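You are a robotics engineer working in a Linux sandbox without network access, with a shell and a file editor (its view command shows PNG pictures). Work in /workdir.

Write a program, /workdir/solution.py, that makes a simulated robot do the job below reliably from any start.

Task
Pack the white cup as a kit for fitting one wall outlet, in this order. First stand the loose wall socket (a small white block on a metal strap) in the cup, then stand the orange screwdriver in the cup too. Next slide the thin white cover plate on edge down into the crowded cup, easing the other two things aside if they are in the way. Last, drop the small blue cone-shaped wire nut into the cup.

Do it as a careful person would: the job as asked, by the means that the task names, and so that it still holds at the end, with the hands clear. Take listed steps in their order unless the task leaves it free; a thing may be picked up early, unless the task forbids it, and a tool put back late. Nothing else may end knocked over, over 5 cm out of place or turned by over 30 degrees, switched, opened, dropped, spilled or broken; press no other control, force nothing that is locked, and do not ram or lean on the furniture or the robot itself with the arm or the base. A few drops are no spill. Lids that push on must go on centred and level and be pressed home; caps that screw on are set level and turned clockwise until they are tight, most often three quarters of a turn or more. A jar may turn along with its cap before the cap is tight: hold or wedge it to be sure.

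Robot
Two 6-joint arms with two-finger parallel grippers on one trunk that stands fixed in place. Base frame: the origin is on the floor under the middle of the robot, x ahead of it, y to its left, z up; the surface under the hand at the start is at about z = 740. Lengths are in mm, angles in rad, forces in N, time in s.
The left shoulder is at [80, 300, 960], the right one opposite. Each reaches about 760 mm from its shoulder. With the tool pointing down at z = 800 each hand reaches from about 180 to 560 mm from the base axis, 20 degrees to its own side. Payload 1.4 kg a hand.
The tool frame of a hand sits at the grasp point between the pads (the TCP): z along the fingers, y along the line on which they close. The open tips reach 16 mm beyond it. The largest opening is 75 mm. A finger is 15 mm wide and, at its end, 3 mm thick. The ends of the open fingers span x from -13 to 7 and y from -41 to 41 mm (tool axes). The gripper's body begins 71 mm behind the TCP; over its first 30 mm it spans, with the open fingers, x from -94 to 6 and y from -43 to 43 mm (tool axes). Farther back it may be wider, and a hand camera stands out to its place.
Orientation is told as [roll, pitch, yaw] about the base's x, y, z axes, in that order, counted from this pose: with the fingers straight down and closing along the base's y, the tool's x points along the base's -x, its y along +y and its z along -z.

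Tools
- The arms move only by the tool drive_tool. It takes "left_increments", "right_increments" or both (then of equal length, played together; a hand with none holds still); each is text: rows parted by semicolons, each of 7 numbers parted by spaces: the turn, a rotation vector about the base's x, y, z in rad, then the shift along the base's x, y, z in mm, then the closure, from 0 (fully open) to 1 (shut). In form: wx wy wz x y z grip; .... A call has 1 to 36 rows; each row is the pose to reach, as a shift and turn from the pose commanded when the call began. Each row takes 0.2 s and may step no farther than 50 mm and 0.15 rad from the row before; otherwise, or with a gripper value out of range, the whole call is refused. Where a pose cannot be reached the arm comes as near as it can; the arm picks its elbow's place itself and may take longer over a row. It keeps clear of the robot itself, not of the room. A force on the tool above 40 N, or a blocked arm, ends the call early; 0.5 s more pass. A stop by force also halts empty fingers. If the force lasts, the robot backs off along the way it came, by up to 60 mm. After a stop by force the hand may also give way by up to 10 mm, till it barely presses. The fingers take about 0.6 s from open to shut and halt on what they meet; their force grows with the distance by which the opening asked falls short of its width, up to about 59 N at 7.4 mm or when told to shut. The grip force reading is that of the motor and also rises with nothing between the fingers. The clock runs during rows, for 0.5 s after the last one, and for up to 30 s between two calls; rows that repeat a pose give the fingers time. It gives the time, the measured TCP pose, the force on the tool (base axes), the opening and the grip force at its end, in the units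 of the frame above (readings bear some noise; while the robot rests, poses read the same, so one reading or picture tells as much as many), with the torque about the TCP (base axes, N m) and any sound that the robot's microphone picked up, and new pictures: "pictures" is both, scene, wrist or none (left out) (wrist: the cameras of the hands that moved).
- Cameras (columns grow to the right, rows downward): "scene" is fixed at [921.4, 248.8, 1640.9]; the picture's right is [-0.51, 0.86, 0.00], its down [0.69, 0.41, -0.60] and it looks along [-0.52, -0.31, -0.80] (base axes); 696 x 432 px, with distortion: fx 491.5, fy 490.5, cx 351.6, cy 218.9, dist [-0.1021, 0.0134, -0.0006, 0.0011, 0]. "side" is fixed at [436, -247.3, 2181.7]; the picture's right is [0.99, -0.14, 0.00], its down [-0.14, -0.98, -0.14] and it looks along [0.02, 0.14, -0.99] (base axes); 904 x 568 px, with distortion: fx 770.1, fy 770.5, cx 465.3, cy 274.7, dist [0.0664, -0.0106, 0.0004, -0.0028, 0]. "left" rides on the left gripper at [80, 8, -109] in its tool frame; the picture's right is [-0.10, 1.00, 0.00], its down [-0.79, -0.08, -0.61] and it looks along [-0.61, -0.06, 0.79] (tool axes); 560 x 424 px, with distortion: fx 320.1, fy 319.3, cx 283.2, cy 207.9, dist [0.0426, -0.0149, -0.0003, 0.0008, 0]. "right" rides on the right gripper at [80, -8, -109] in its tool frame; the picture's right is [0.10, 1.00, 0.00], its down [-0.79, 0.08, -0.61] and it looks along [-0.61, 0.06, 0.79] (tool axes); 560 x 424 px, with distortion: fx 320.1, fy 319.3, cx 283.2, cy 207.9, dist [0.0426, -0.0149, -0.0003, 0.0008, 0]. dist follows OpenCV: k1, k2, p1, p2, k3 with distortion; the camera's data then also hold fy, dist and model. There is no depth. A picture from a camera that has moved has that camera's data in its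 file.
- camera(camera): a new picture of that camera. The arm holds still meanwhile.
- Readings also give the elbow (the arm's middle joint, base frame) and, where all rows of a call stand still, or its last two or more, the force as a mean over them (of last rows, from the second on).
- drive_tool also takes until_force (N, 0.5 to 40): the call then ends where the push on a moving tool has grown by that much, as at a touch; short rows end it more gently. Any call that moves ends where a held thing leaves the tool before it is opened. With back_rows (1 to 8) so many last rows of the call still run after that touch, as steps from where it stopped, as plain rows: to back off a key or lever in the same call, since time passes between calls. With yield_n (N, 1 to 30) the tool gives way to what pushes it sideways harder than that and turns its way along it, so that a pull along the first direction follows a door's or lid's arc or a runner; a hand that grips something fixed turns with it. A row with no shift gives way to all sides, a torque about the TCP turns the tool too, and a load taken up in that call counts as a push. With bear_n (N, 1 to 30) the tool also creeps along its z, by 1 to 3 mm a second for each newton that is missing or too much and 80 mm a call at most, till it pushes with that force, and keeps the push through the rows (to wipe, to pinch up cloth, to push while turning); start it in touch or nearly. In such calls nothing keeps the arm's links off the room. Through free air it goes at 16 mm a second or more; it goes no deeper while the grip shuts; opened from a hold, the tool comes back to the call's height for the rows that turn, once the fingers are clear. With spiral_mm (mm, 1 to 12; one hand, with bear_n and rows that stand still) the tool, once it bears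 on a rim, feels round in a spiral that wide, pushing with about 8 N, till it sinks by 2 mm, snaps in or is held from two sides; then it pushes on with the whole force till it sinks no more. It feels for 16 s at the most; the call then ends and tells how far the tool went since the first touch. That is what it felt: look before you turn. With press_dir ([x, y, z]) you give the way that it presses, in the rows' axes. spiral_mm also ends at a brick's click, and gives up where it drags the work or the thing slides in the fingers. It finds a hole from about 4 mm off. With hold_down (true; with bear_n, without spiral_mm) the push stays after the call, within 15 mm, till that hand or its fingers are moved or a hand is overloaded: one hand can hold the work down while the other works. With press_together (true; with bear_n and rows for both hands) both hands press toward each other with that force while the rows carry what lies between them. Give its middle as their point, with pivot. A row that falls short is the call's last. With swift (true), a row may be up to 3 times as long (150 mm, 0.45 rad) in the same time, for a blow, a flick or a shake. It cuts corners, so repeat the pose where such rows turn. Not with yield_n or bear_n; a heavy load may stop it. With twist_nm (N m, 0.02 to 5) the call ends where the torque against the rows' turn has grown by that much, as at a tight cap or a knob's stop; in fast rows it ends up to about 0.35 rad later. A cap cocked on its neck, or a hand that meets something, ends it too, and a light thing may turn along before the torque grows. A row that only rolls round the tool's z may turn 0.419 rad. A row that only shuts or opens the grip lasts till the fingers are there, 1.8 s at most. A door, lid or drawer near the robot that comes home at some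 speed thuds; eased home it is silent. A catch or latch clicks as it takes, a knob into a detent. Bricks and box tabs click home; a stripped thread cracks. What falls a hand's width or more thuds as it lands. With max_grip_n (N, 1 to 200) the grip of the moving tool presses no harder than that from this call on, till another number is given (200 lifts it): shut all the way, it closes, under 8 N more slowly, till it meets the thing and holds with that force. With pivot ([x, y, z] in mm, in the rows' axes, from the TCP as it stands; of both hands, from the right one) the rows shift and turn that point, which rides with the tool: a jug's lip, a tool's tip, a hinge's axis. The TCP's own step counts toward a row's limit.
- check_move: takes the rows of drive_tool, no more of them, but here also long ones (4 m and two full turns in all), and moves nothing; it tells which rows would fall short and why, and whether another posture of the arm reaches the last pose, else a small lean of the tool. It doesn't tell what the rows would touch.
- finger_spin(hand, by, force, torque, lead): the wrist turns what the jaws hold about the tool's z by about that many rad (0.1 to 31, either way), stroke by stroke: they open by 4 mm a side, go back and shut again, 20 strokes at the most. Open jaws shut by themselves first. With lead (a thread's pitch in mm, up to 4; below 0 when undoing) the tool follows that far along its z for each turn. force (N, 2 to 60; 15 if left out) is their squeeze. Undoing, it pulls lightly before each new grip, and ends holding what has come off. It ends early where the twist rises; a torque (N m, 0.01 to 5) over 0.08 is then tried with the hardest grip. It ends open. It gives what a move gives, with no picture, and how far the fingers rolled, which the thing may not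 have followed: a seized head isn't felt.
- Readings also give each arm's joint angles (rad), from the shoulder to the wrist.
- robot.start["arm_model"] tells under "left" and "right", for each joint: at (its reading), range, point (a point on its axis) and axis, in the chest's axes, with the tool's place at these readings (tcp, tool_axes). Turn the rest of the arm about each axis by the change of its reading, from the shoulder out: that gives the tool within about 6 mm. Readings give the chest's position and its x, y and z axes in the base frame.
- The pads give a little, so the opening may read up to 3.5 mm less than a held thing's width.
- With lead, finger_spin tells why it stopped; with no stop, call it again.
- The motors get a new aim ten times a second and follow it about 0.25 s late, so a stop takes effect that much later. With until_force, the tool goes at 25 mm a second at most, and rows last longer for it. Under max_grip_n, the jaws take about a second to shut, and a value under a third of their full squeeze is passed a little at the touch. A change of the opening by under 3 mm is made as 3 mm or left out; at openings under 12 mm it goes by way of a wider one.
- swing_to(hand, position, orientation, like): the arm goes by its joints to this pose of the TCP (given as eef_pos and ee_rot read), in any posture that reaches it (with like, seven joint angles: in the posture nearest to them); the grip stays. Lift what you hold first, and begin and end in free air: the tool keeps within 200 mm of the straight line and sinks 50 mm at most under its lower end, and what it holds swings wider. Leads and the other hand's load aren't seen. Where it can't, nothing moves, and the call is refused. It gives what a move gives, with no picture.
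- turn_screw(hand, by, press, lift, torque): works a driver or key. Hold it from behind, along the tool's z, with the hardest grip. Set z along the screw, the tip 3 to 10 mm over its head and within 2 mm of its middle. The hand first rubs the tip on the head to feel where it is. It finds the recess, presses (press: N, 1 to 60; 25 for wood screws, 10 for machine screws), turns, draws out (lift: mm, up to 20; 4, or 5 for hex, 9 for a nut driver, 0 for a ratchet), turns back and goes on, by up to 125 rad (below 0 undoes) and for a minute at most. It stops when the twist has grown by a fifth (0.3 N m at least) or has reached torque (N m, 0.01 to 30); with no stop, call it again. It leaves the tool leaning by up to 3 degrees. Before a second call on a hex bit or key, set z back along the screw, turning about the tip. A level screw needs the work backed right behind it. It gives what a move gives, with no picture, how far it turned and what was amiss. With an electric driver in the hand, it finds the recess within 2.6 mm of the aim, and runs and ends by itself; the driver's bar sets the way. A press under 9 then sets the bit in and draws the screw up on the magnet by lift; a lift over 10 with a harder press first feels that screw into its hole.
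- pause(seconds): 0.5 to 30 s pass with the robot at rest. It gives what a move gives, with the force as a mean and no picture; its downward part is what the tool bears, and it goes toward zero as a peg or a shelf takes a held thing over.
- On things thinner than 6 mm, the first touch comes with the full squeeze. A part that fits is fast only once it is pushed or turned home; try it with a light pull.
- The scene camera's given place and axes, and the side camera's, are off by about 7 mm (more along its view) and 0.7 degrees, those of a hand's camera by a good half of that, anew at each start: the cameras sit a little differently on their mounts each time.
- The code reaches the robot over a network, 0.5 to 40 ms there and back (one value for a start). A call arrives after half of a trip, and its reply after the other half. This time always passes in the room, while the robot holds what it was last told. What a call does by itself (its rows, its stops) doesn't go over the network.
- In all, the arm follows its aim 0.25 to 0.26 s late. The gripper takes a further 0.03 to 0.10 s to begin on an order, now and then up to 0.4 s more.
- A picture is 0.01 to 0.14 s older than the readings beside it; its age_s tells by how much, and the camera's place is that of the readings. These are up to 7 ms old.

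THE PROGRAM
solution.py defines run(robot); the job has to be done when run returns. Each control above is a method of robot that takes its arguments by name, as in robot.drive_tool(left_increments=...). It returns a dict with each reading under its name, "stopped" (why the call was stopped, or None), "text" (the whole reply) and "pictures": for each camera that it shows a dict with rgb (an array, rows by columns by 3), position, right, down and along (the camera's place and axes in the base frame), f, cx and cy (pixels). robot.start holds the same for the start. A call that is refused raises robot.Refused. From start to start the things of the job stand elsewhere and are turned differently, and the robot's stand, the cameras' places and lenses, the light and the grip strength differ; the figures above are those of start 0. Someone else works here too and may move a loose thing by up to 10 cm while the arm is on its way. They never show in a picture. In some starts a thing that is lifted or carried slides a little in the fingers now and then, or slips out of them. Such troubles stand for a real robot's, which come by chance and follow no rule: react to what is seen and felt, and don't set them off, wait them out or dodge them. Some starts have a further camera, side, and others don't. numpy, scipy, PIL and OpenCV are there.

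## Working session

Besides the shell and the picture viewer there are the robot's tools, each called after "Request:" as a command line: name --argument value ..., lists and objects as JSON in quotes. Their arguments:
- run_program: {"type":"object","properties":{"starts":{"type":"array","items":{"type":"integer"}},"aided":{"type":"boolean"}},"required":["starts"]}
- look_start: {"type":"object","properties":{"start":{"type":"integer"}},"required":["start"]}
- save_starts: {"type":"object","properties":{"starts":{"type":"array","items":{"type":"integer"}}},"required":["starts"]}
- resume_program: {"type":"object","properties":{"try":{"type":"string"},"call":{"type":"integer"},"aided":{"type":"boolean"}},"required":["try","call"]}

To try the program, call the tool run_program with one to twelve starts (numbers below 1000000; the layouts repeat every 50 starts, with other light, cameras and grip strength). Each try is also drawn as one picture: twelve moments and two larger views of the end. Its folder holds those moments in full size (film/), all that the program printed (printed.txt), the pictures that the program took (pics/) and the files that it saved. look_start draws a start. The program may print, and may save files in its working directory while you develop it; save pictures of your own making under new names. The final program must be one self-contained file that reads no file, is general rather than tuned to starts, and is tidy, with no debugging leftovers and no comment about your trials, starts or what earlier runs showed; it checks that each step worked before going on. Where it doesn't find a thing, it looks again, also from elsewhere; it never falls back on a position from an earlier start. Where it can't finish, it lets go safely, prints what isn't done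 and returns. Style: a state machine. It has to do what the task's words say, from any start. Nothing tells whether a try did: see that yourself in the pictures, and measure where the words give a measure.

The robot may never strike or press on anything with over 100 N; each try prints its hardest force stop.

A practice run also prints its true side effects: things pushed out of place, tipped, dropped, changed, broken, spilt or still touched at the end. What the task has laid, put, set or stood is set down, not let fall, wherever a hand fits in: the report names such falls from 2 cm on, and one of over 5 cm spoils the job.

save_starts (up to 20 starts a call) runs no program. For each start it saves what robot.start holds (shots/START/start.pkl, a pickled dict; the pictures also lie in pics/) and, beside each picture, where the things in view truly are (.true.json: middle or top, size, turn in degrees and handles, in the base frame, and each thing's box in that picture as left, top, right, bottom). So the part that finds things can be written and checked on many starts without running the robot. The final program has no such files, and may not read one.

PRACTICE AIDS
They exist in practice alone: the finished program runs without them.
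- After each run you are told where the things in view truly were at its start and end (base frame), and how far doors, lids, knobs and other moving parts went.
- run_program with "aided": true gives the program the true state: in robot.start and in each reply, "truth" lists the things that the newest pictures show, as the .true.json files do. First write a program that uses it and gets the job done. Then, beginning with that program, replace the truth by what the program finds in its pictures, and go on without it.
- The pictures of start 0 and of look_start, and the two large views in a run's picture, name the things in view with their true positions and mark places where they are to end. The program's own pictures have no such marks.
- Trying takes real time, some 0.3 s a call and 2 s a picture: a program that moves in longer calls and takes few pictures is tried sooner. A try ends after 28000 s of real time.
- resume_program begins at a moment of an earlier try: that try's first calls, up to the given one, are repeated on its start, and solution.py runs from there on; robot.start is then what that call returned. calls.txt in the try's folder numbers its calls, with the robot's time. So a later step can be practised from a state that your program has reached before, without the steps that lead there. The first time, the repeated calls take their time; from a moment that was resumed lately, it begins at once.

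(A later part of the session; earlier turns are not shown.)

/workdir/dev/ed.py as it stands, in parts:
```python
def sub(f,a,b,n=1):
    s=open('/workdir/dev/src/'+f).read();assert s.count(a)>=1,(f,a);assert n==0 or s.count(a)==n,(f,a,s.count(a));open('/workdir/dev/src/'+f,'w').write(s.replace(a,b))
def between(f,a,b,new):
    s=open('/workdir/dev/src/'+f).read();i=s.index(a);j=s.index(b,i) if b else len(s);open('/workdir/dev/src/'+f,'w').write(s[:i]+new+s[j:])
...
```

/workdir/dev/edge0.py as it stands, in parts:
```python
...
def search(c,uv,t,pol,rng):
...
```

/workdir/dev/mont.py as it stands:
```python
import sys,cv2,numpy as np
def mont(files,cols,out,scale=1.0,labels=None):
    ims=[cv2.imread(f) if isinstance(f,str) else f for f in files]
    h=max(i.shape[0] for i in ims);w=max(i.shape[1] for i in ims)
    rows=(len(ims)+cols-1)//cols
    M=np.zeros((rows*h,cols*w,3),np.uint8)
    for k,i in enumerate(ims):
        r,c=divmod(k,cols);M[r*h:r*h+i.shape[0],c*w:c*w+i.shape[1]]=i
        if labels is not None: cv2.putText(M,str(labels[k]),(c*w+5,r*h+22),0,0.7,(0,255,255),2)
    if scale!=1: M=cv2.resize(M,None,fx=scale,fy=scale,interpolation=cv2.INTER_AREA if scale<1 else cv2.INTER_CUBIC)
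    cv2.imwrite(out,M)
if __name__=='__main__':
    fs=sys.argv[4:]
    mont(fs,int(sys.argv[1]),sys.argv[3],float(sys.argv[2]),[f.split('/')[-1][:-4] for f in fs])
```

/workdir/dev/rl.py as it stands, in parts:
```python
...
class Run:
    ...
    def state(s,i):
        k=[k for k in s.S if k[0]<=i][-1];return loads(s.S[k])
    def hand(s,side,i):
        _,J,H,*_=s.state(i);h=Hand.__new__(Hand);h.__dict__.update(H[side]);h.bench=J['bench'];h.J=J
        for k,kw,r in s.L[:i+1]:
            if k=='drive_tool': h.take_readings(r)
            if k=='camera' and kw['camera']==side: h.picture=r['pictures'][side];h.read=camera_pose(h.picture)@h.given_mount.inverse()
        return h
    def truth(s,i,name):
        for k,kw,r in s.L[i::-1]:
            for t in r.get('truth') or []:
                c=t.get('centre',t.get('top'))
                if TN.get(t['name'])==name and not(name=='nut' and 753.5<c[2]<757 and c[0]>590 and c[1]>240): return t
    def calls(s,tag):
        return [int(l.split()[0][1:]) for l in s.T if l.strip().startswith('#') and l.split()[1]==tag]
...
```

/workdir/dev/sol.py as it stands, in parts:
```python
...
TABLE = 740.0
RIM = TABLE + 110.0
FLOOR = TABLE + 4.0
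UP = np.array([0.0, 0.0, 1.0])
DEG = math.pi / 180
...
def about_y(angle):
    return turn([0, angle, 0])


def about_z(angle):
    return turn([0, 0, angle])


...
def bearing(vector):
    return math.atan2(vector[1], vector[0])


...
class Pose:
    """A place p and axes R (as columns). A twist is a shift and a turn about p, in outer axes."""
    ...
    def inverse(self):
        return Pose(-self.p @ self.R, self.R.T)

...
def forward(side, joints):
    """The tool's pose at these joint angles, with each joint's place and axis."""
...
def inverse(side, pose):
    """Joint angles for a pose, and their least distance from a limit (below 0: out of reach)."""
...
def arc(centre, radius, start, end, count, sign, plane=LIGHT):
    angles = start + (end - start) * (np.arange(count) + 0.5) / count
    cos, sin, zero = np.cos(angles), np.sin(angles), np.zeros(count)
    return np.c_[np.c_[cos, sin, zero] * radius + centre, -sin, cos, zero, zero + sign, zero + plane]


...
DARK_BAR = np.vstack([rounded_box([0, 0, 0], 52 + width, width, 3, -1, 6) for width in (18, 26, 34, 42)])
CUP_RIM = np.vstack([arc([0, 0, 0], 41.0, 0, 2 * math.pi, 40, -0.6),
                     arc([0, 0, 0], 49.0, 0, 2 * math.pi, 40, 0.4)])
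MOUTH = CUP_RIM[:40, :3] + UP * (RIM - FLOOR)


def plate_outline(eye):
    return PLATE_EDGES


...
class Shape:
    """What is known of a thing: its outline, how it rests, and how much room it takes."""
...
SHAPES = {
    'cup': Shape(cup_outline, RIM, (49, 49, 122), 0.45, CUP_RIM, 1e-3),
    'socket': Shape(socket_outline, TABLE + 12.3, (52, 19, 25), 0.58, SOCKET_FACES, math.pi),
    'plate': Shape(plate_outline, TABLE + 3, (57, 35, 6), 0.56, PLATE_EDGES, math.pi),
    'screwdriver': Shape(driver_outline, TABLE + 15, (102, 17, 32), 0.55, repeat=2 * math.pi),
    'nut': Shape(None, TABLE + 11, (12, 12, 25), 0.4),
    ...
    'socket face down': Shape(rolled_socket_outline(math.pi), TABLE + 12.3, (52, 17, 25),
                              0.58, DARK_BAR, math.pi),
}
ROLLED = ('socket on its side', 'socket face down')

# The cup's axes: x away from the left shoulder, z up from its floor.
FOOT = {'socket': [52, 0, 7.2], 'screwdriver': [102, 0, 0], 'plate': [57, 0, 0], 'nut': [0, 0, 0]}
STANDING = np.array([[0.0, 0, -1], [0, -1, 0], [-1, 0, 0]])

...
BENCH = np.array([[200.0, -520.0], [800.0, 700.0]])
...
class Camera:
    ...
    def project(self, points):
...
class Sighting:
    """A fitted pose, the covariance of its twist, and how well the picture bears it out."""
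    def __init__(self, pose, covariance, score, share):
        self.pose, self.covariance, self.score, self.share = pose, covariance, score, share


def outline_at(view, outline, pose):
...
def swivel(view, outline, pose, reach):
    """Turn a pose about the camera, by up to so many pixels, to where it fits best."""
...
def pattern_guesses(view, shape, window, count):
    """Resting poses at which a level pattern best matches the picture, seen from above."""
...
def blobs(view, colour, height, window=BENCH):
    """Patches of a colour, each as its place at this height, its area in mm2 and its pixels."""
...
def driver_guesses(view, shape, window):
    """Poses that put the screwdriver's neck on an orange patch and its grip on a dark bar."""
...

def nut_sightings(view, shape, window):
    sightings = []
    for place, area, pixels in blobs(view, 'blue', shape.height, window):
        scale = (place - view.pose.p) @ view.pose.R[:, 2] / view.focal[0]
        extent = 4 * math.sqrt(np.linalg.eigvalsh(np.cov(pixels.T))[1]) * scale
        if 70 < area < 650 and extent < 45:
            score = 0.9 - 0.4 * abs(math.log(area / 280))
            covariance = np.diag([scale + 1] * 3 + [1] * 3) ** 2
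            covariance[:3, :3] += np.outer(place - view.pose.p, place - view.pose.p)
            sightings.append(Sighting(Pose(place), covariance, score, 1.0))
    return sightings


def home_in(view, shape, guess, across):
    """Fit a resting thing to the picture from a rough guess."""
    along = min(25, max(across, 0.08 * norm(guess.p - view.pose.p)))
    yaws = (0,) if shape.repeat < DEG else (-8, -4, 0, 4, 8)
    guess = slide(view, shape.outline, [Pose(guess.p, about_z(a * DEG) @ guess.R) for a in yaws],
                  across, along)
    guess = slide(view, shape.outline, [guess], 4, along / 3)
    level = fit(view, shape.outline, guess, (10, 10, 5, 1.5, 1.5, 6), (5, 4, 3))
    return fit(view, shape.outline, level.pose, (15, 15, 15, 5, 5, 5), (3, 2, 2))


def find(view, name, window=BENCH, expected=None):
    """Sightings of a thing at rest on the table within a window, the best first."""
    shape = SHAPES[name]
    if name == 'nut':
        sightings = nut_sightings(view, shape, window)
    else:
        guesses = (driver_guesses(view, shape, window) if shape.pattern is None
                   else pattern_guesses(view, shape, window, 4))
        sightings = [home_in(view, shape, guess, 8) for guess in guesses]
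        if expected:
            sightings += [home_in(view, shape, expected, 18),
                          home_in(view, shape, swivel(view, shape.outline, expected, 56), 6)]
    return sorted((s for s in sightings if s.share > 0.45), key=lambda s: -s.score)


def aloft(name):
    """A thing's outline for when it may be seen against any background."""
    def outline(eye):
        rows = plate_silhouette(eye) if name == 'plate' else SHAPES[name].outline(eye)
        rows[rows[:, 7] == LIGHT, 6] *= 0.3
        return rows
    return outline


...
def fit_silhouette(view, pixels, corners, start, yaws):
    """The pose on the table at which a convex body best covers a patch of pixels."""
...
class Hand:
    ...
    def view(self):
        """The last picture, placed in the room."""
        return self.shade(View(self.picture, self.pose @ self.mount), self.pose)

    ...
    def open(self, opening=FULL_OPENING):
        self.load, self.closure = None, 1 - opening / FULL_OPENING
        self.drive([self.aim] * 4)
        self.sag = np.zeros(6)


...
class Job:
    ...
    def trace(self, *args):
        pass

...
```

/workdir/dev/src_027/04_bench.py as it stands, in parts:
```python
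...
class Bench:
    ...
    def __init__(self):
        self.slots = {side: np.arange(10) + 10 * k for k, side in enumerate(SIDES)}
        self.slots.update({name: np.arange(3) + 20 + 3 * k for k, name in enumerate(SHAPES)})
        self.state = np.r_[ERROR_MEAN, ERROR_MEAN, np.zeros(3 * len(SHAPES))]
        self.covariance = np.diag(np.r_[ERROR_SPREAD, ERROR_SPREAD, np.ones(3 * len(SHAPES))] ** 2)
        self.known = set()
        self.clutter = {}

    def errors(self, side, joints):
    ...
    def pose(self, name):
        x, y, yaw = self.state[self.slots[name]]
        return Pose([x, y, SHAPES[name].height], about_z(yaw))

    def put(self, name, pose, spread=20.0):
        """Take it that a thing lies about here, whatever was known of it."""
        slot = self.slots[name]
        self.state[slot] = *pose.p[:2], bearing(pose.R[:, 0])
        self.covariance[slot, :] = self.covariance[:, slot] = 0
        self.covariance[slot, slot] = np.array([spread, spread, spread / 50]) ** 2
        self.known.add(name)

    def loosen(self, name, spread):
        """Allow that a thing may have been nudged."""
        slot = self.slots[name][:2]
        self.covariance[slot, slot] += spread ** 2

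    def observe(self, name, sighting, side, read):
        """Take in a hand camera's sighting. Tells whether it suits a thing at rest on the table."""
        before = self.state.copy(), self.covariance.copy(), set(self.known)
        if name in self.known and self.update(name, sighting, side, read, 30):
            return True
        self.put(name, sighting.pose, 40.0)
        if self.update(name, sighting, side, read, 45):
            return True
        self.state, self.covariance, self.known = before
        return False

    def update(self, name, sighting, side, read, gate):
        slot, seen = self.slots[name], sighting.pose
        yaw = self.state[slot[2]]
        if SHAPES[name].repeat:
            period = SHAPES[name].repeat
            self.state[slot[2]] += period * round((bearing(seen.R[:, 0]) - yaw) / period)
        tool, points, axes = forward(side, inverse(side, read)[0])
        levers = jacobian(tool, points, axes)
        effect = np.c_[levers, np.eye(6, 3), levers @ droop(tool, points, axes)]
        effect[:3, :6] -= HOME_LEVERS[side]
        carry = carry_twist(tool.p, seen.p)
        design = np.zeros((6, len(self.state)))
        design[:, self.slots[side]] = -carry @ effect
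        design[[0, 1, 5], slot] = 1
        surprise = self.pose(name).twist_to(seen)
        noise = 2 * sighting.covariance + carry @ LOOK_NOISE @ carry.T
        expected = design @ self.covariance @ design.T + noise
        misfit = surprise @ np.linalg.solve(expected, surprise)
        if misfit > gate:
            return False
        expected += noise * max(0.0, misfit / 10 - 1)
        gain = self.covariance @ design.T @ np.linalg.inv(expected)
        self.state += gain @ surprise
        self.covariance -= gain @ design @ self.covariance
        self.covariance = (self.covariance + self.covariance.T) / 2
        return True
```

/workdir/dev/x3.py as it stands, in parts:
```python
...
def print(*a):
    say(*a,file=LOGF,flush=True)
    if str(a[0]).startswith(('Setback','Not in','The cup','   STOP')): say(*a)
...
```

```bash
cd /workdir; cat > dev/t_n.py <<'E'
"""t_n.py RUN calls...: nut crops"""
exec(open('/workdir/dev/rl.py').read())
R=Run(sys.argv[1]);ims=[]
for i in map(int,sys.argv[2:]):
    k,kw,r=R.L[i];cam=kw['camera'];pic=r['pictures'][cam];t=R.truth(i,'nut');print(i,t)
    h=R.hand(cam,i);v=h.view();p=v.project(np.array(t['centre'],float)).astype(int)
    im=np.pad(pic['rgb'][:,:,::-1],((100,100),(100,100),(0,0)))[p[1]+20:p[1]+180,p[0]+20:p[0]+180]
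    ims.append(cv2.resize(im,None,fx=2,fy=2,interpolation=cv2.INTER_CUBIC))
while len(ims)%4: ims.append(ims[0]*0)
cv2.imwrite('/workdir/dev/m1.png',np.vstack([np.hstack(ims[i:i+4]) for i in range(0,len(ims),4)]))
E
python3 dev/t_n.py 028_start28 138 143 157 159 162 176 189 204
```

```text
138 {'name': 'wire nut', 'centre': [328.0, 322.0, 752.0], 'size': [20.0, 15.0, 25.0], 'yaw': -89.0, 'tilt': 0, 'foot_top_z': [740.0, 765.0]}
143 {'name': 'wire nut', 'centre': [328.0, 322.0, 752.0], 'size': [20.0, 15.0, 25.0], 'yaw': -89.0, 'tilt': 0, 'foot_top_z': [740.0, 765.0]}
157 {'name': 'wire nut', 'centre': [402.0, 360.0, 746.0], 'size': [20.0, 15.0, 25.0], 'yaw': 176.0, 'tilt': 101, 'foot_top_z': [733.0, 760.0]}
159 {'name': 'wire nut', 'centre': [402.0, 360.0, 746.0], 'size': [20.0, 15.0, 25.0], 'yaw': 176.0, 'tilt': 101, 'foot_top_z': [733.0, 760.0]}
162 {'name': 'wire nut', 'centre': [402.0, 360.0, 746.0], 'size': [20.0, 15.0, 25.0], 'yaw': 176.0, 'tilt': 101, 'foot_top_z': [733.0, 760.0]}
176 {'name': 'wire nut', 'centre': [402.0, 367.0, 746.0], 'size': [20.0, 15.0, 25.0], 'yaw': -144.0, 'tilt': 100, 'foot_top_z': [735.0, 757.0]}
189 {'name': 'wire nut', 'centre': [405.0, 370.0, 746.0], 'size': [20.0, 15.0, 25.0], 'yaw': -109.0, 'tilt': 101, 'foot_top_z': [736.0, 757.0]}
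204 {'name': 'wire nut', 'centre': [415.0, 371.0, 746.0], 'size': [20.0, 15.0, 25.0], 'yaw': -87.0, 'tilt': 101, 'foot_top_z': [733.0, 760.0]}
```

View /workdir/dev/m1.png

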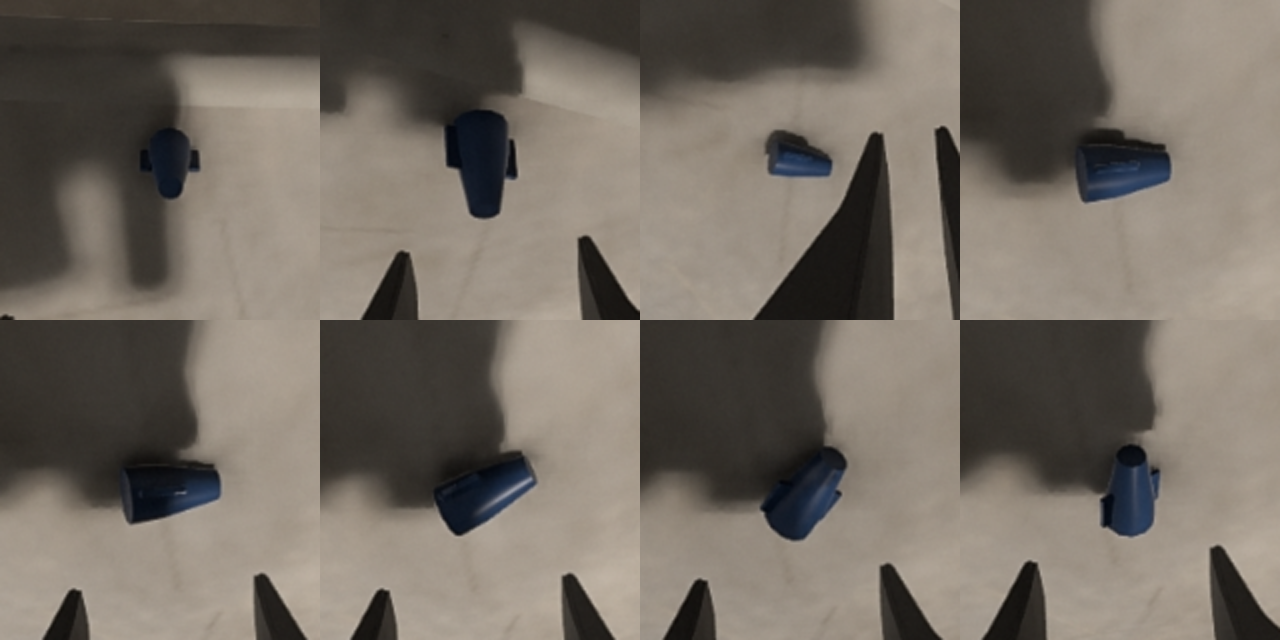

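```bash
cd /workdir; cat > dev/t_pl.py <<'E'
"""t_pl.py RUN a b side: tool poses and fingertips around a plate grasp"""
exec(open('/workdir/dev/rl.py').read())
R=Run(sys.argv[1]);a,b=int(sys.argv[2]),int(sys.argv[3]);side=sys.argv[4]
for i in range(a,b+1):
    k,kw,r=R.L[i];h=R.hand(side,i);t=R.truth(i,'plate');P=Pose(t['centre'],about_z((t['yaw']+90)*DEG))
    T=h.pose;tips=P.inverse()@(T@np.array([[0,s*h.opening/2,16] for s in (1,-1)]))
    print(i,k,'tips in plate',tips[0],tips[1],'open',h.opening,'J',np.degrees(h.joints).round(1),'m %.2f'%inverse(side,h.read)[1],r.get(side+'_ft_force'),t['centre'],t['yaw'])
    if k=='drive_tool': print('      ',kw[side+'_increments'].split(';')[-1],len(kw[side+'_increments'].split(';')))
E
python3 dev/t_pl.py 028_start25 89 100 right; python3 dev/t_pl.py 028_start25 127 138 left
```

```text
89 drive_tool tips in plate [-0.2 39.2 19.3] [ -0.1 -35.4  19.1] open 74.6 J [ 37.1  28.2 119.4  15.2 105.9 -38.7] m 0.92 [-0.4, -0.9, 2.4] [344.0, -67.0, 743.0] -11.0
        -0.0114 0.0111 -0.0252 -8.0032 5.6435 -41.9729 0.0000 4
90 camera tips in plate [ 1.  40.1 19.8] [  1.1 -34.5  19.6] open 74.6 J [ 37.4  28.2 119.3  15.3 105.8 -38.5] m 0.92 None [344.0, -67.0, 743.0] -11.0
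91 drive_tool tips in plate [-1.3 46.7 11.8] [ -1. -27.  23.] open 74.6 J [ 41.9  24.5 127.8   4.7  97.9 -36.4] m 0.82 [3.5, 1.4, -2.1] [344.0, -67.0, 743.0] -11.0
        -0.0112 -0.1672 0.0025 -6.9968 2.7966 4.1449 0.0000 7
92 drive_tool tips in plate [-3.7 46.6  0.9] [ -3.5 -27.2  11.9] open 74.6 J [ 41.6  26.4 128.5   2.4  98.1 -36.6] m 0.81 [-1.4, -0.6, 2.4] [344.0, -67.0, 743.0] -11.0
        -0.0160 0.0148 -0.0001 -1.7631 -4.1619 -17.5411 0.0000 4
93 drive_tool tips in plate [-4.7 43.8 -0. ] [ -4.2 -30.4   9.3] open 74.8 J [ 40.6  27.3 127.    4.   99.3 -37.5] m 0.84 [-2.0, 0.1, 1.2] [344.0, -67.0, 743.0] -11.0
        0.0060 -0.0013 0.0016 12.6330 0.0795 1.3010 0.0000 4
94 drive_tool tips in plate [-4.9 43.5 -0.2] [ -4.1 -31.    8.8] open 75.0 J [ 40.4  27.5 126.6   4.5  99.6 -37.8] m 0.84 [-5.9, -1.1, 3.4] [344.0, -67.0, 743.0] -11.0
        0.0009 -0.0079 -0.0018 4.6477 -0.2783 0.4218 0.0000 4
95 drive_tool tips in plate [-4.9 43.3 -0.1] [ -4.1 -31.2   8.1] open 75.0 J [ 40.   27.7 126.2   5.  100.2 -38. ] m 0.85 [-5.4, -2.7, 1.2] [344.0, -67.0, 743.0] -11.0
        0.0001 -0.0004 -0.0000 3.0183 -0.6496 0.0217 0.0000 5
96 drive_tool tips in plate [-3.6 40.   5.2] [ -3.7 -34.6   6.1] open 74.6 J [ 35.6  31.2 118.8  11.6 106.4 -40. ] m 0.92 [-0.9, 0.2, 6.9] [359.0, -64.0, 743.0] -11.0
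        0.0302 0.1621 0.0042 -0.6020 -2.8031 -10.6735 0.0000 10
97 drive_tool tips in plate [-6.7 29.7  6.8] [-6.7 29.7  6.8] open 0.0 J [ 35.6  31.3 118.4  11.6 107.5 -40.4] m 0.91 [-2.6, -0.6, 6.4] [387.0, -64.0, 743.0] -15.0
        0.0000 0.0000 0.0000 0.0000 0.0000 0.0000 1.0000 6
98 drive_tool tips in plate [-13.6  81.3   6.3] [-6.3  6.6  6.7] open 75.0 J [ 35.7  31.4 118.4  11.4 107.7 -40.3] m 0.91 [-1.9, -0.3, 5.7] [401.0, -64.0, 743.0] -16.0
        0.0000 0.0000 0.0000 0.0000 0.0000 0.0000 0.0000 4
99 drive_tool tips in plate [-22.4  94.   60. ] [-16.   19.3  59.8] open 75.0 J [ 36.9  21.7 117.4  23.4 106.3 -38.8] m 0.90 [0.8, 0.0, -2.6] [401.0, -64.0, 743.0] -16.0
        0.0120 -0.0200 -0.0009 -7.4999 6.4059 73.9089 0.0000 4
100 drive_tool tips in plate [-278.1    6.6  247.5] [-353.1    5.2  247.4] open 75.0 J [-16.5 -20.5 117.1  56.2  93.3  -0.2] m 0.55 [1.6, 0.7, -1.1] [401.0, -64.0, 743.0] -16.0
        0.0724 -0.0387 -1.6383 -39.9797 -299.1392 184.0209 0.0000 20
127 camera tips in plate [-40.9 -38.6  20.6] [-41.3  36.4  21.3] open 75.0 J [ 63.8  67.8  51.9  72.8  76.6 -56.2] m 0.27 None [346.0, -24.0, 743.0] -33.0
128 drive_tool tips in plate [-52.7 -60.4   0.6] [-52.6  14.6   4.2] open 75.0 J [ 62.6  84.9  20.4  87.1  79.4 -58.4] m 0.02 [-2.6, 1.3, 6.4] [348.0, -26.0, 743.0] -33.0
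        0.0017 0.1063 -0.0027 13.3934 -15.8878 -36.1698 0.0000 7
129 drive_tool tips in plate [-53.3 -59.5  -0.9] [-52.2  15.4   3.2] open 75.0 J [ 62.6  84.1  22.3  86.1  79.6 -59.3] m 0.03 [-0.3, -7.0, 8.1] [349.0, -26.0, 743.0] -33.0
       0.0077 0.0189 -0.0017 -0.3050 3.6503 -6.7525 0.0000 1
130 drive_tool tips in plate [-53.  -59.   -0.8] [-51.8  15.8   3.4] open 75.0 J [ 62.6  83.6  23.4  85.5  79.6 -59.4] m 0.04 [0.8, -6.4, 8.1] [349.0, -26.0, 743.0] -33.0
       -0.0000 -0.0021 0.0073 -0.0136 0.3344 0.0494 0.0000 1
131 drive_tool tips in plate [-53.5 -59.4  -0.6] [-52.5  15.3   3.5] open 74.8 J [ 62.6  84.6  21.3  86.6  79.6 -59.2] m 0.02 [-1.7, -2.8, 7.8] [349.0, -26.0, 743.0] -33.0
       -0.0000 -0.0014 0.0045 -0.1753 0.1054 0.0333 0.0000 1
132 drive_tool tips in plate [-53.6 -59.5  -1.8] [-52.9  15.3   2.2] open 75.0 J [ 62.5  85.9  18.6  87.9  79.7 -59.1] m 0.00 [-5.2, 5.8, 10.0] [350.0, -26.0, 744.0] -33.0
       -0.0000 -0.0006 0.0018 -0.0714 0.0426 0.0134 0.0000 1
133 drive_tool tips in plate [-53.6 -60.1  -1. ] [-53.7  14.8   3. ] open 75.0 J [ 62.4  85.4  20.2  87.4  78.6 -59.3] m 0.01 [0.2, -4.7, 10.2] [353.0, -22.0, 743.0] -34.0
        0.0168 0.0090 -0.0000 -2.1475 3.9889 -8.1626 0.0000 9
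134 drive_tool tips in plate [-59.2 -53.6   1. ] [-60.1  21.2   6.5] open 75.0 J [ 62.6  82.8  24.1  86.2  80.9 -58.9] m 0.03 [-4.5, 10.4, 2.4] [353.0, -22.0, 743.0] -34.0
        -0.0455 -0.0234 -0.0048 -1.8297 -13.4739 34.2417 0.0000 10
135 drive_tool tips in plate [-54.1 -42.1   1.8] [-55.7  32.4  10.1] open 75.0 J [ 62.6  81.   28.   86.6  81.2 -58.5] m 0.02 [5.4, -10.6, -0.5] [353.0, -22.0, 743.0] -34.0
        0.0429 0.0223 0.0000 -7.3663 10.8023 4.0753 0.0000 10
136 drive_tool tips in plate [-48.3 -35.5   3.2] [-52.6  38.6  14.3] open 75.0 J [ 62.8  79.   32.4  86.8  81.1 -58.5] m 0.02 [-4.0, 6.3, 1.3] [351.0, -19.0, 743.0] -36.0
        0.0325 0.0119 -0.0013 -5.1995 8.2851 3.4847 0.0000 7
137 drive_tool tips in plate [-33.8 -37.    0.9] [-47.7  36.7   4.4] open 75.0 J [ 64.2  68.6  56.   71.2  75.8 -55.4] m 0.29 [3.3, -6.7, 2.8] [344.0, -13.0, 743.0] -43.0
        -0.0154 -0.1021 -0.0025 -8.3721 14.7428 -15.0874 0.0000 11
138 drive_tool tips in plate [-45.9 -34.9   0.9] [-46.5  34.    4.1] open 69.0 J [ 64.2  68.5  56.1  71.1  75.8 -55.4] m 0.29 [1.9, 1.5, 2.5] [341.0, -4.0, 743.0] -33.0
        0.0000 0.0000 0.0000 0.0000 0.0000 0.0000 1.0000 6
```

```bash
cd /workdir; cat dev/ed.py; cp -r dev/src dev/src_028; cat > /tmp/e1.py <<'E'
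exec(open('/workdir/dev/ed.py').read())
# ---- shapes
sub(S,"""MOUTH = CUP_RIM[:40, :3] + UP * (RIM - FLOOR)
""","""MOUTH = CUP_RIM[:40, :3] + UP * (RIM - FLOOR)
NUT_CONE = np.vstack([arc(UP * z, radius, 0, 2 * math.pi, 12, 0)[:, :3]
                      for z, radius in ((-12.5, 7.8), (12.5, 3.6))])
NUT_BODIES = {'nut': NUT_CONE + UP * 12.5,
              'nut on its side': Pose(UP * 5.7, about_y(100 * DEG)) @ NUT_CONE}
""")
sub(S,"""                              0.58, DARK_BAR, math.pi),
}
ROLLED = ('socket on its side', 'socket face down')
""","""                              0.58, DARK_BAR, math.pi),
    'nut on its side': Shape(None, TABLE + 6, (13, 9, 16), 0.4, repeat=math.pi),
}
# The forms in which each thing may rest on the table: as it is at first, or after a fall.
FORMS = {'cup': ['cup'], 'socket': ['socket', 'socket on its side', 'socket face down'],
         'screwdriver': ['screwdriver'], 'plate': ['plate'], 'nut': ['nut', 'nut on its side']}
""")
# ---- vision
sub(V,"""        self.pose, self.covariance, self.score, self.share = pose, covariance, score, share
""","""        self.pose, self.covariance, self.score, self.share = pose, covariance, score, share
        self.form = None
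""")
between(V,"def nut_sightings(","def home_in(",'''def nut_sightings(view, form, window):
    """Blue patches of the nut's size; from close by, their shape tells whether and how it lies."""
    shape, sightings = SHAPES[form], []
    for place, area, pixels in blobs(view, 'blue', shape.height, window):
        scale = (place - view.pose.p) @ view.pose.R[:, 2] / view.focal[0]
        extent = 4 * math.sqrt(np.linalg.eigvalsh(np.cov(pixels.T))[1]) * scale
        if 70 < area < 650 and extent < 45:
            pose, misfit = fit_silhouette(view, pixels, NUT_BODIES[form], place,
                                          np.arange(0, 360, 90) * DEG if shape.repeat else (0,))
            score = 0.95 - 0.4 * abs(math.log(area / 280)) - 0.5 * misfit * (scale < 1.2)
            covariance = np.diag([scale + 1] * 3 + [1, 1, 0.1 if shape.repeat else 1]) ** 2
            covariance[:3, :3] += np.outer(place - view.pose.p, place - view.pose.p)
            sightings.append(Sighting(Pose(place, pose.R), covariance, score, 1.0))
    return sightings


''')
between(V,"def find(view,","def aloft(",'''def find(view, form, window=BENCH, expected=None):
    """Sightings of a thing at rest on the table in one form, within a window."""
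    shape = SHAPES[form]
    if form in NUT_BODIES:
        sightings = nut_sightings(view, form, window)
    else:
        guesses = (driver_guesses(view, shape, window) if shape.pattern is None
                   else pattern_guesses(view, shape, window, 4))
        sightings = [home_in(view, shape, guess, 18 if shape.pattern is DARK_BAR else 8)
                     for guess in guesses]
        if expected:
            sightings += [home_in(view, shape, expected, 18),
                          home_in(view, shape, swivel(view, shape.outline, expected, 56), 6)]
    for seen in sightings:
        seen.form = form
    return [seen for seen in sightings if seen.share > 0.45]


''')
# ---- bench
sub(B,"for k, name in enumerate(SHAPES)})","for k, name in enumerate(FORMS)})")
sub(B,"np.zeros(3 * len(SHAPES))]","np.zeros(3 * len(FORMS))]")
sub(B,"np.ones(3 * len(SHAPES))]","np.ones(3 * len(FORMS))]")
sub(B,"""        self.known = set()
""","""        self.known = set()
        self.forms = {name: name for name in FORMS}
""")
sub(B,"""        return Pose([x, y, SHAPES[name].height], about_z(yaw))

    def put(self, name, pose, spread=20.0):
        \"\"\"Take it that a thing lies about here, whatever was known of it.\"\"\"
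""","""        return Pose([x, y, SHAPES[self.forms[name]].height], about_z(yaw))

    def put(self, name, pose, spread=20.0, form=None):
        \"\"\"Take it that a thing lies about here, whatever was known of it.\"\"\"
        self.forms[name] = form or name
""")
sub(B,"""        slot = self.slots[name][:2]
        self.covariance[slot, slot] += spread ** 2
""","""        slot = self.slots[name]
        self.covariance[slot, slot] += np.array([spread, spread, spread / 50]) ** 2
""")
between(B,"        before = self.state.copy()","        tool, points, axes = forward(side, inverse","""        before = self.state.copy(), self.covariance.copy(), set(self.known), dict(self.forms)
        if (name in self.known and sighting.form == self.forms[name]
                and self.update(name, sighting, side, read, 30)):
            return True
        self.put(name, sighting.pose, 40.0, sighting.form)
        if self.update(name, sighting, side, read, 45):
            return True
        self.state, self.covariance, self.known, self.forms = before
        return False

    def update(self, name, sighting, side, read, gate):
        slot, seen, period = self.slots[name], sighting.pose, SHAPES[sighting.form].repeat
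        if period:
            yaw = self.state[slot[2]]
            self.state[slot[2]] += period * round((bearing(seen.R[:, 0]) - yaw) / period)
""")
E
python3 /tmp/e1.py; sed -n '/def observe/,/levers = /p' dev/src/04_bench.py
```

```text
def sub(f,a,b,n=1):
    s=open('/workdir/dev/src/'+f).read();assert s.count(a)>=1,(f,a);assert n==0 or s.count(a)==n,(f,a,s.count(a));open('/workdir/dev/src/'+f,'w').write(s.replace(a,b))
def between(f,a,b,new):
    s=open('/workdir/dev/src/'+f).read();i=s.index(a);j=s.index(b,i) if b else len(s);open('/workdir/dev/src/'+f,'w').write(s[:i]+new+s[j:])
G,S,V,B,H,P,J='01_geometry.py 02_shapes.py 03_vision.py 04_bench.py 05_hand.py 06_plan.py 07_job.py'.split()
    def observe(self, name, sighting, side, read):
        """Take in a hand camera's sighting. Tells whether it suits a thing at rest on the table."""
        before = self.state.copy(), self.covariance.copy(), set(self.known), dict(self.forms)
        if (name in self.known and sighting.form == self.forms[name]
                and self.update(name, sighting, side, read, 30)):
            return True
        self.put(name, sighting.pose, 40.0, sighting.form)
        if self.update(name, sighting, side, read, 45):
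            return True
        self.state, self.covariance, self.known, self.forms = before
        return False

    def update(self, name, sighting, side, read, gate):
        slot, seen, period = self.slots[name], sighting.pose, SHAPES[sighting.form].repeat
        if period:
            yaw = self.state[slot[2]]
            self.state[slot[2]] += period * round((bearing(seen.R[:, 0]) - yaw) / period)
        tool, points, axes = forward(side, inverse(side, read)[0])
        levers = jacobian(tool, points, axes)
```

```bash
cd /workdir; python3 - <<'E'
import glob,re
for f in sorted(glob.glob('runs/02[678]_*/trace.txt')):
    T=open(f).read().split('\n')
    for i,l in enumerate(T):
        if re.search(r's grasp plate',l):
            o=[]
            for m in T[i+1:i+14]:
                if 'at grasp' in m:
                    v=re.search(r'off \[(.*?)\] z (\S+)',m);o.append('y%s z%s'%(v[1].split()[1],v[2]))
                if 'gripped' in m: o.append('=> '+m.split()[2]);break
            print(f.split('/')[1][:11].ljust(12),' | '.join(o))
E
```

```text
026_start0   y2.7 z7.1 | y-2.4 z0.8 | => 68.9
026_start0   y3. z9.1 | y6.9 z0.1 | => 68.9
026_start13  y-0.5 z7.1 | y-3.4 z-0.1 | => 69.1
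026_start13  y0.4 z6.7 | y-4.9 z-2.3 | => 69.1
026_start26  y-1.3 z7.9 | y-5.6 z-0.1 | => 69.2
026_start26  y2.7 z7.2 | y-1.9 z1.0 | => 69.2
026_start26  y-1.5 z8.2 | y-5.3 z1.3 | => 68.9
026_start33  y-0.6 z6.7 | y3.4 z0.1 | => 69.0
026_start33  y1.6 z7.8 | y5.2 z-0.2 | => 69.0
026_start37  y0.1 z7.5 | y3.7 z0.6 | => 69.1
026_start37  y4.1 z8.3 | y-5.6 z2.1 | => 69.2
026_start4   y3.2 z8.2 | y6.2 z-1.1 | => 68.9
026_start5   y5.1 z7.3 | y-0.7 z5.7 | => 0.0
026_start5   y-0.7 z7.6 | y-2.9 z0.8 | => 69.0
026_start5   y0.6 z11.0 | y4.6 z4.1 | => 0.0
026_start5   y0.4 z10.5 | y5.3 z4.5 | => 0.0
026_start5   y-1.6 z7.3 | y-5.6 z-0.3 | => 69.0
027_start1   y0.7 z1.8 | y2.1 z1.5 | y4.7 z1.2 | => 69.1
027_start1   y-4.6 z1.8 | y-6.8 z4.7 | => 0.0
027_start1   y-4.6 z1.0 | y-6.3 z-0.5 | => 68.9
027_start10  y-1.3 z1.6 | y1. z1.2 | y8. z2.0 | y8.7 z0.5 | => 69.0
027_start10  y3.6 z-1.5 | y6. z-0.4 | => 69.0
027_start11  y3.3 z0.0 | y0.3 z-0.2 | y-2.2 z-0.2 | y-8.6 z0.7 | => 69.4
027_start11  y-2.9 z-1.2 | y-5.1 z-2.3 | => 69.0
027_start11  y0.1 z0.1 | y-4.5 z0.5 | y-8.3 z-0.4 | => 69.4
027_start12  y-5.1 z0.3 | y-6.3 z-2.4 | => 69.0
027_start14  y-4.6 z-1.2 | y-6.8 z-2.0 | => 69.1
027_start15  y-1.5 z0.3 | y-6.6 z-0.7 | => 69.0
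027_start16  y4.4 z-0.6 | y5.8 z-0.7 | => 69.0
027_start2   y-3.5 z1.0 | y-5.6 z0.9 | => 69.3
027_start2   y4. z-0.5 | y4.7 z-0.6 | => 69.1
027_start3   y-0.6 z0.7 | y1.4 z0.7 | y8. z0.5 | => 69.2
027_start3   y1. z-0.9 | y5.3 z0.1 | => 69.2
027_start6   y1.4 z1.3 | y-1.5 z1.2 | y-7.3 z0.8 | => 69.2
027_start6   y0.4 z-1.3 | y6.7 z-0.9 | y8.6 z-0.7 | => 69.2
027_start8   y-1.7 z-0.1 | y-5.8 z-0.7 | => 68.8
027_start9   y-3.4 z0.1 | y-7.2 z-2.3 | => 68.9
028_start17  y-0.4 z-1.1 | y-6.6 z0.1
028_start17  y-0.4 z-1.1 | y-6.6 z0.1 | y-8.3 z-0.6 | => 69.9
028_start18  y-5.4 z2.5 | y-5.6 z0.4 | => 69.0
028_start18  y4. z0.8 | y7.3 z-0.1 | => 68.9
028_start19  y1.3 z1.1 | y-6.6 z1.1 | y-7.2 z0.4 | => 69.0
028_start19  y5.3 z1.6 | y6.7 z-0.6 | => 69.1
028_start20  y-0. z2.0 | y-1.5 z1.3 | y-5.5 z1.3 | => 69.2
028_start20  y2.9 z-0.8 | y6.6 z-0.9 | => 69.2
028_start21  y4.1 z-0.9 | y5.4 z-1.9 | => 69.0
028_start21  y4.2 z-1.0 | y6.4 z-2.1 | => 69.4
028_start23  y4.2 z-0.4 | y6.9 z-0.7 | => 68.9
028_start24  y-4.8 z2.9 | y-5.5 z0.2 | => 69.2
028_start24  y5.3 z1.7 | y6.1 z-0.5 | => 69.0
028_start25  y3.4 z-2.2 | y3. z-2.5 | y2.6 z-2.8 | y-13.9 z4.5 | => 0.0
028_start25  y-1.4 z1.2 | y6.3 z2.1 | y8.2 z1.5 | => 69.0
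028_start25  y17.2 z-3.4 | y6.4 z-1.3 | y-4.7 z1.3 | y-15.1 z0.6 | => 69.0
028_start27  y4.2 z1.4 | y4.7 z0.4 | => 69.1
028_start27  y3.9 z-2.1 | y6.8 z-2.4 | => 69.1
028_start28  y3.9 z0.1 | y6.2 z-1.7 | => 68.9
028_start29  y-1.5 z2.5 | y0.1 z1.8 | y0.7 z1.4 | y9.2 z1.4 | => 69.2
028_start29  y2.3 z1.5 | y-6.1 z3.5 | y-7.3 z1.0 | => 69.2
028_start30  y4.5 z1.0 | y6.8 z-1.2 | => 69.1
```

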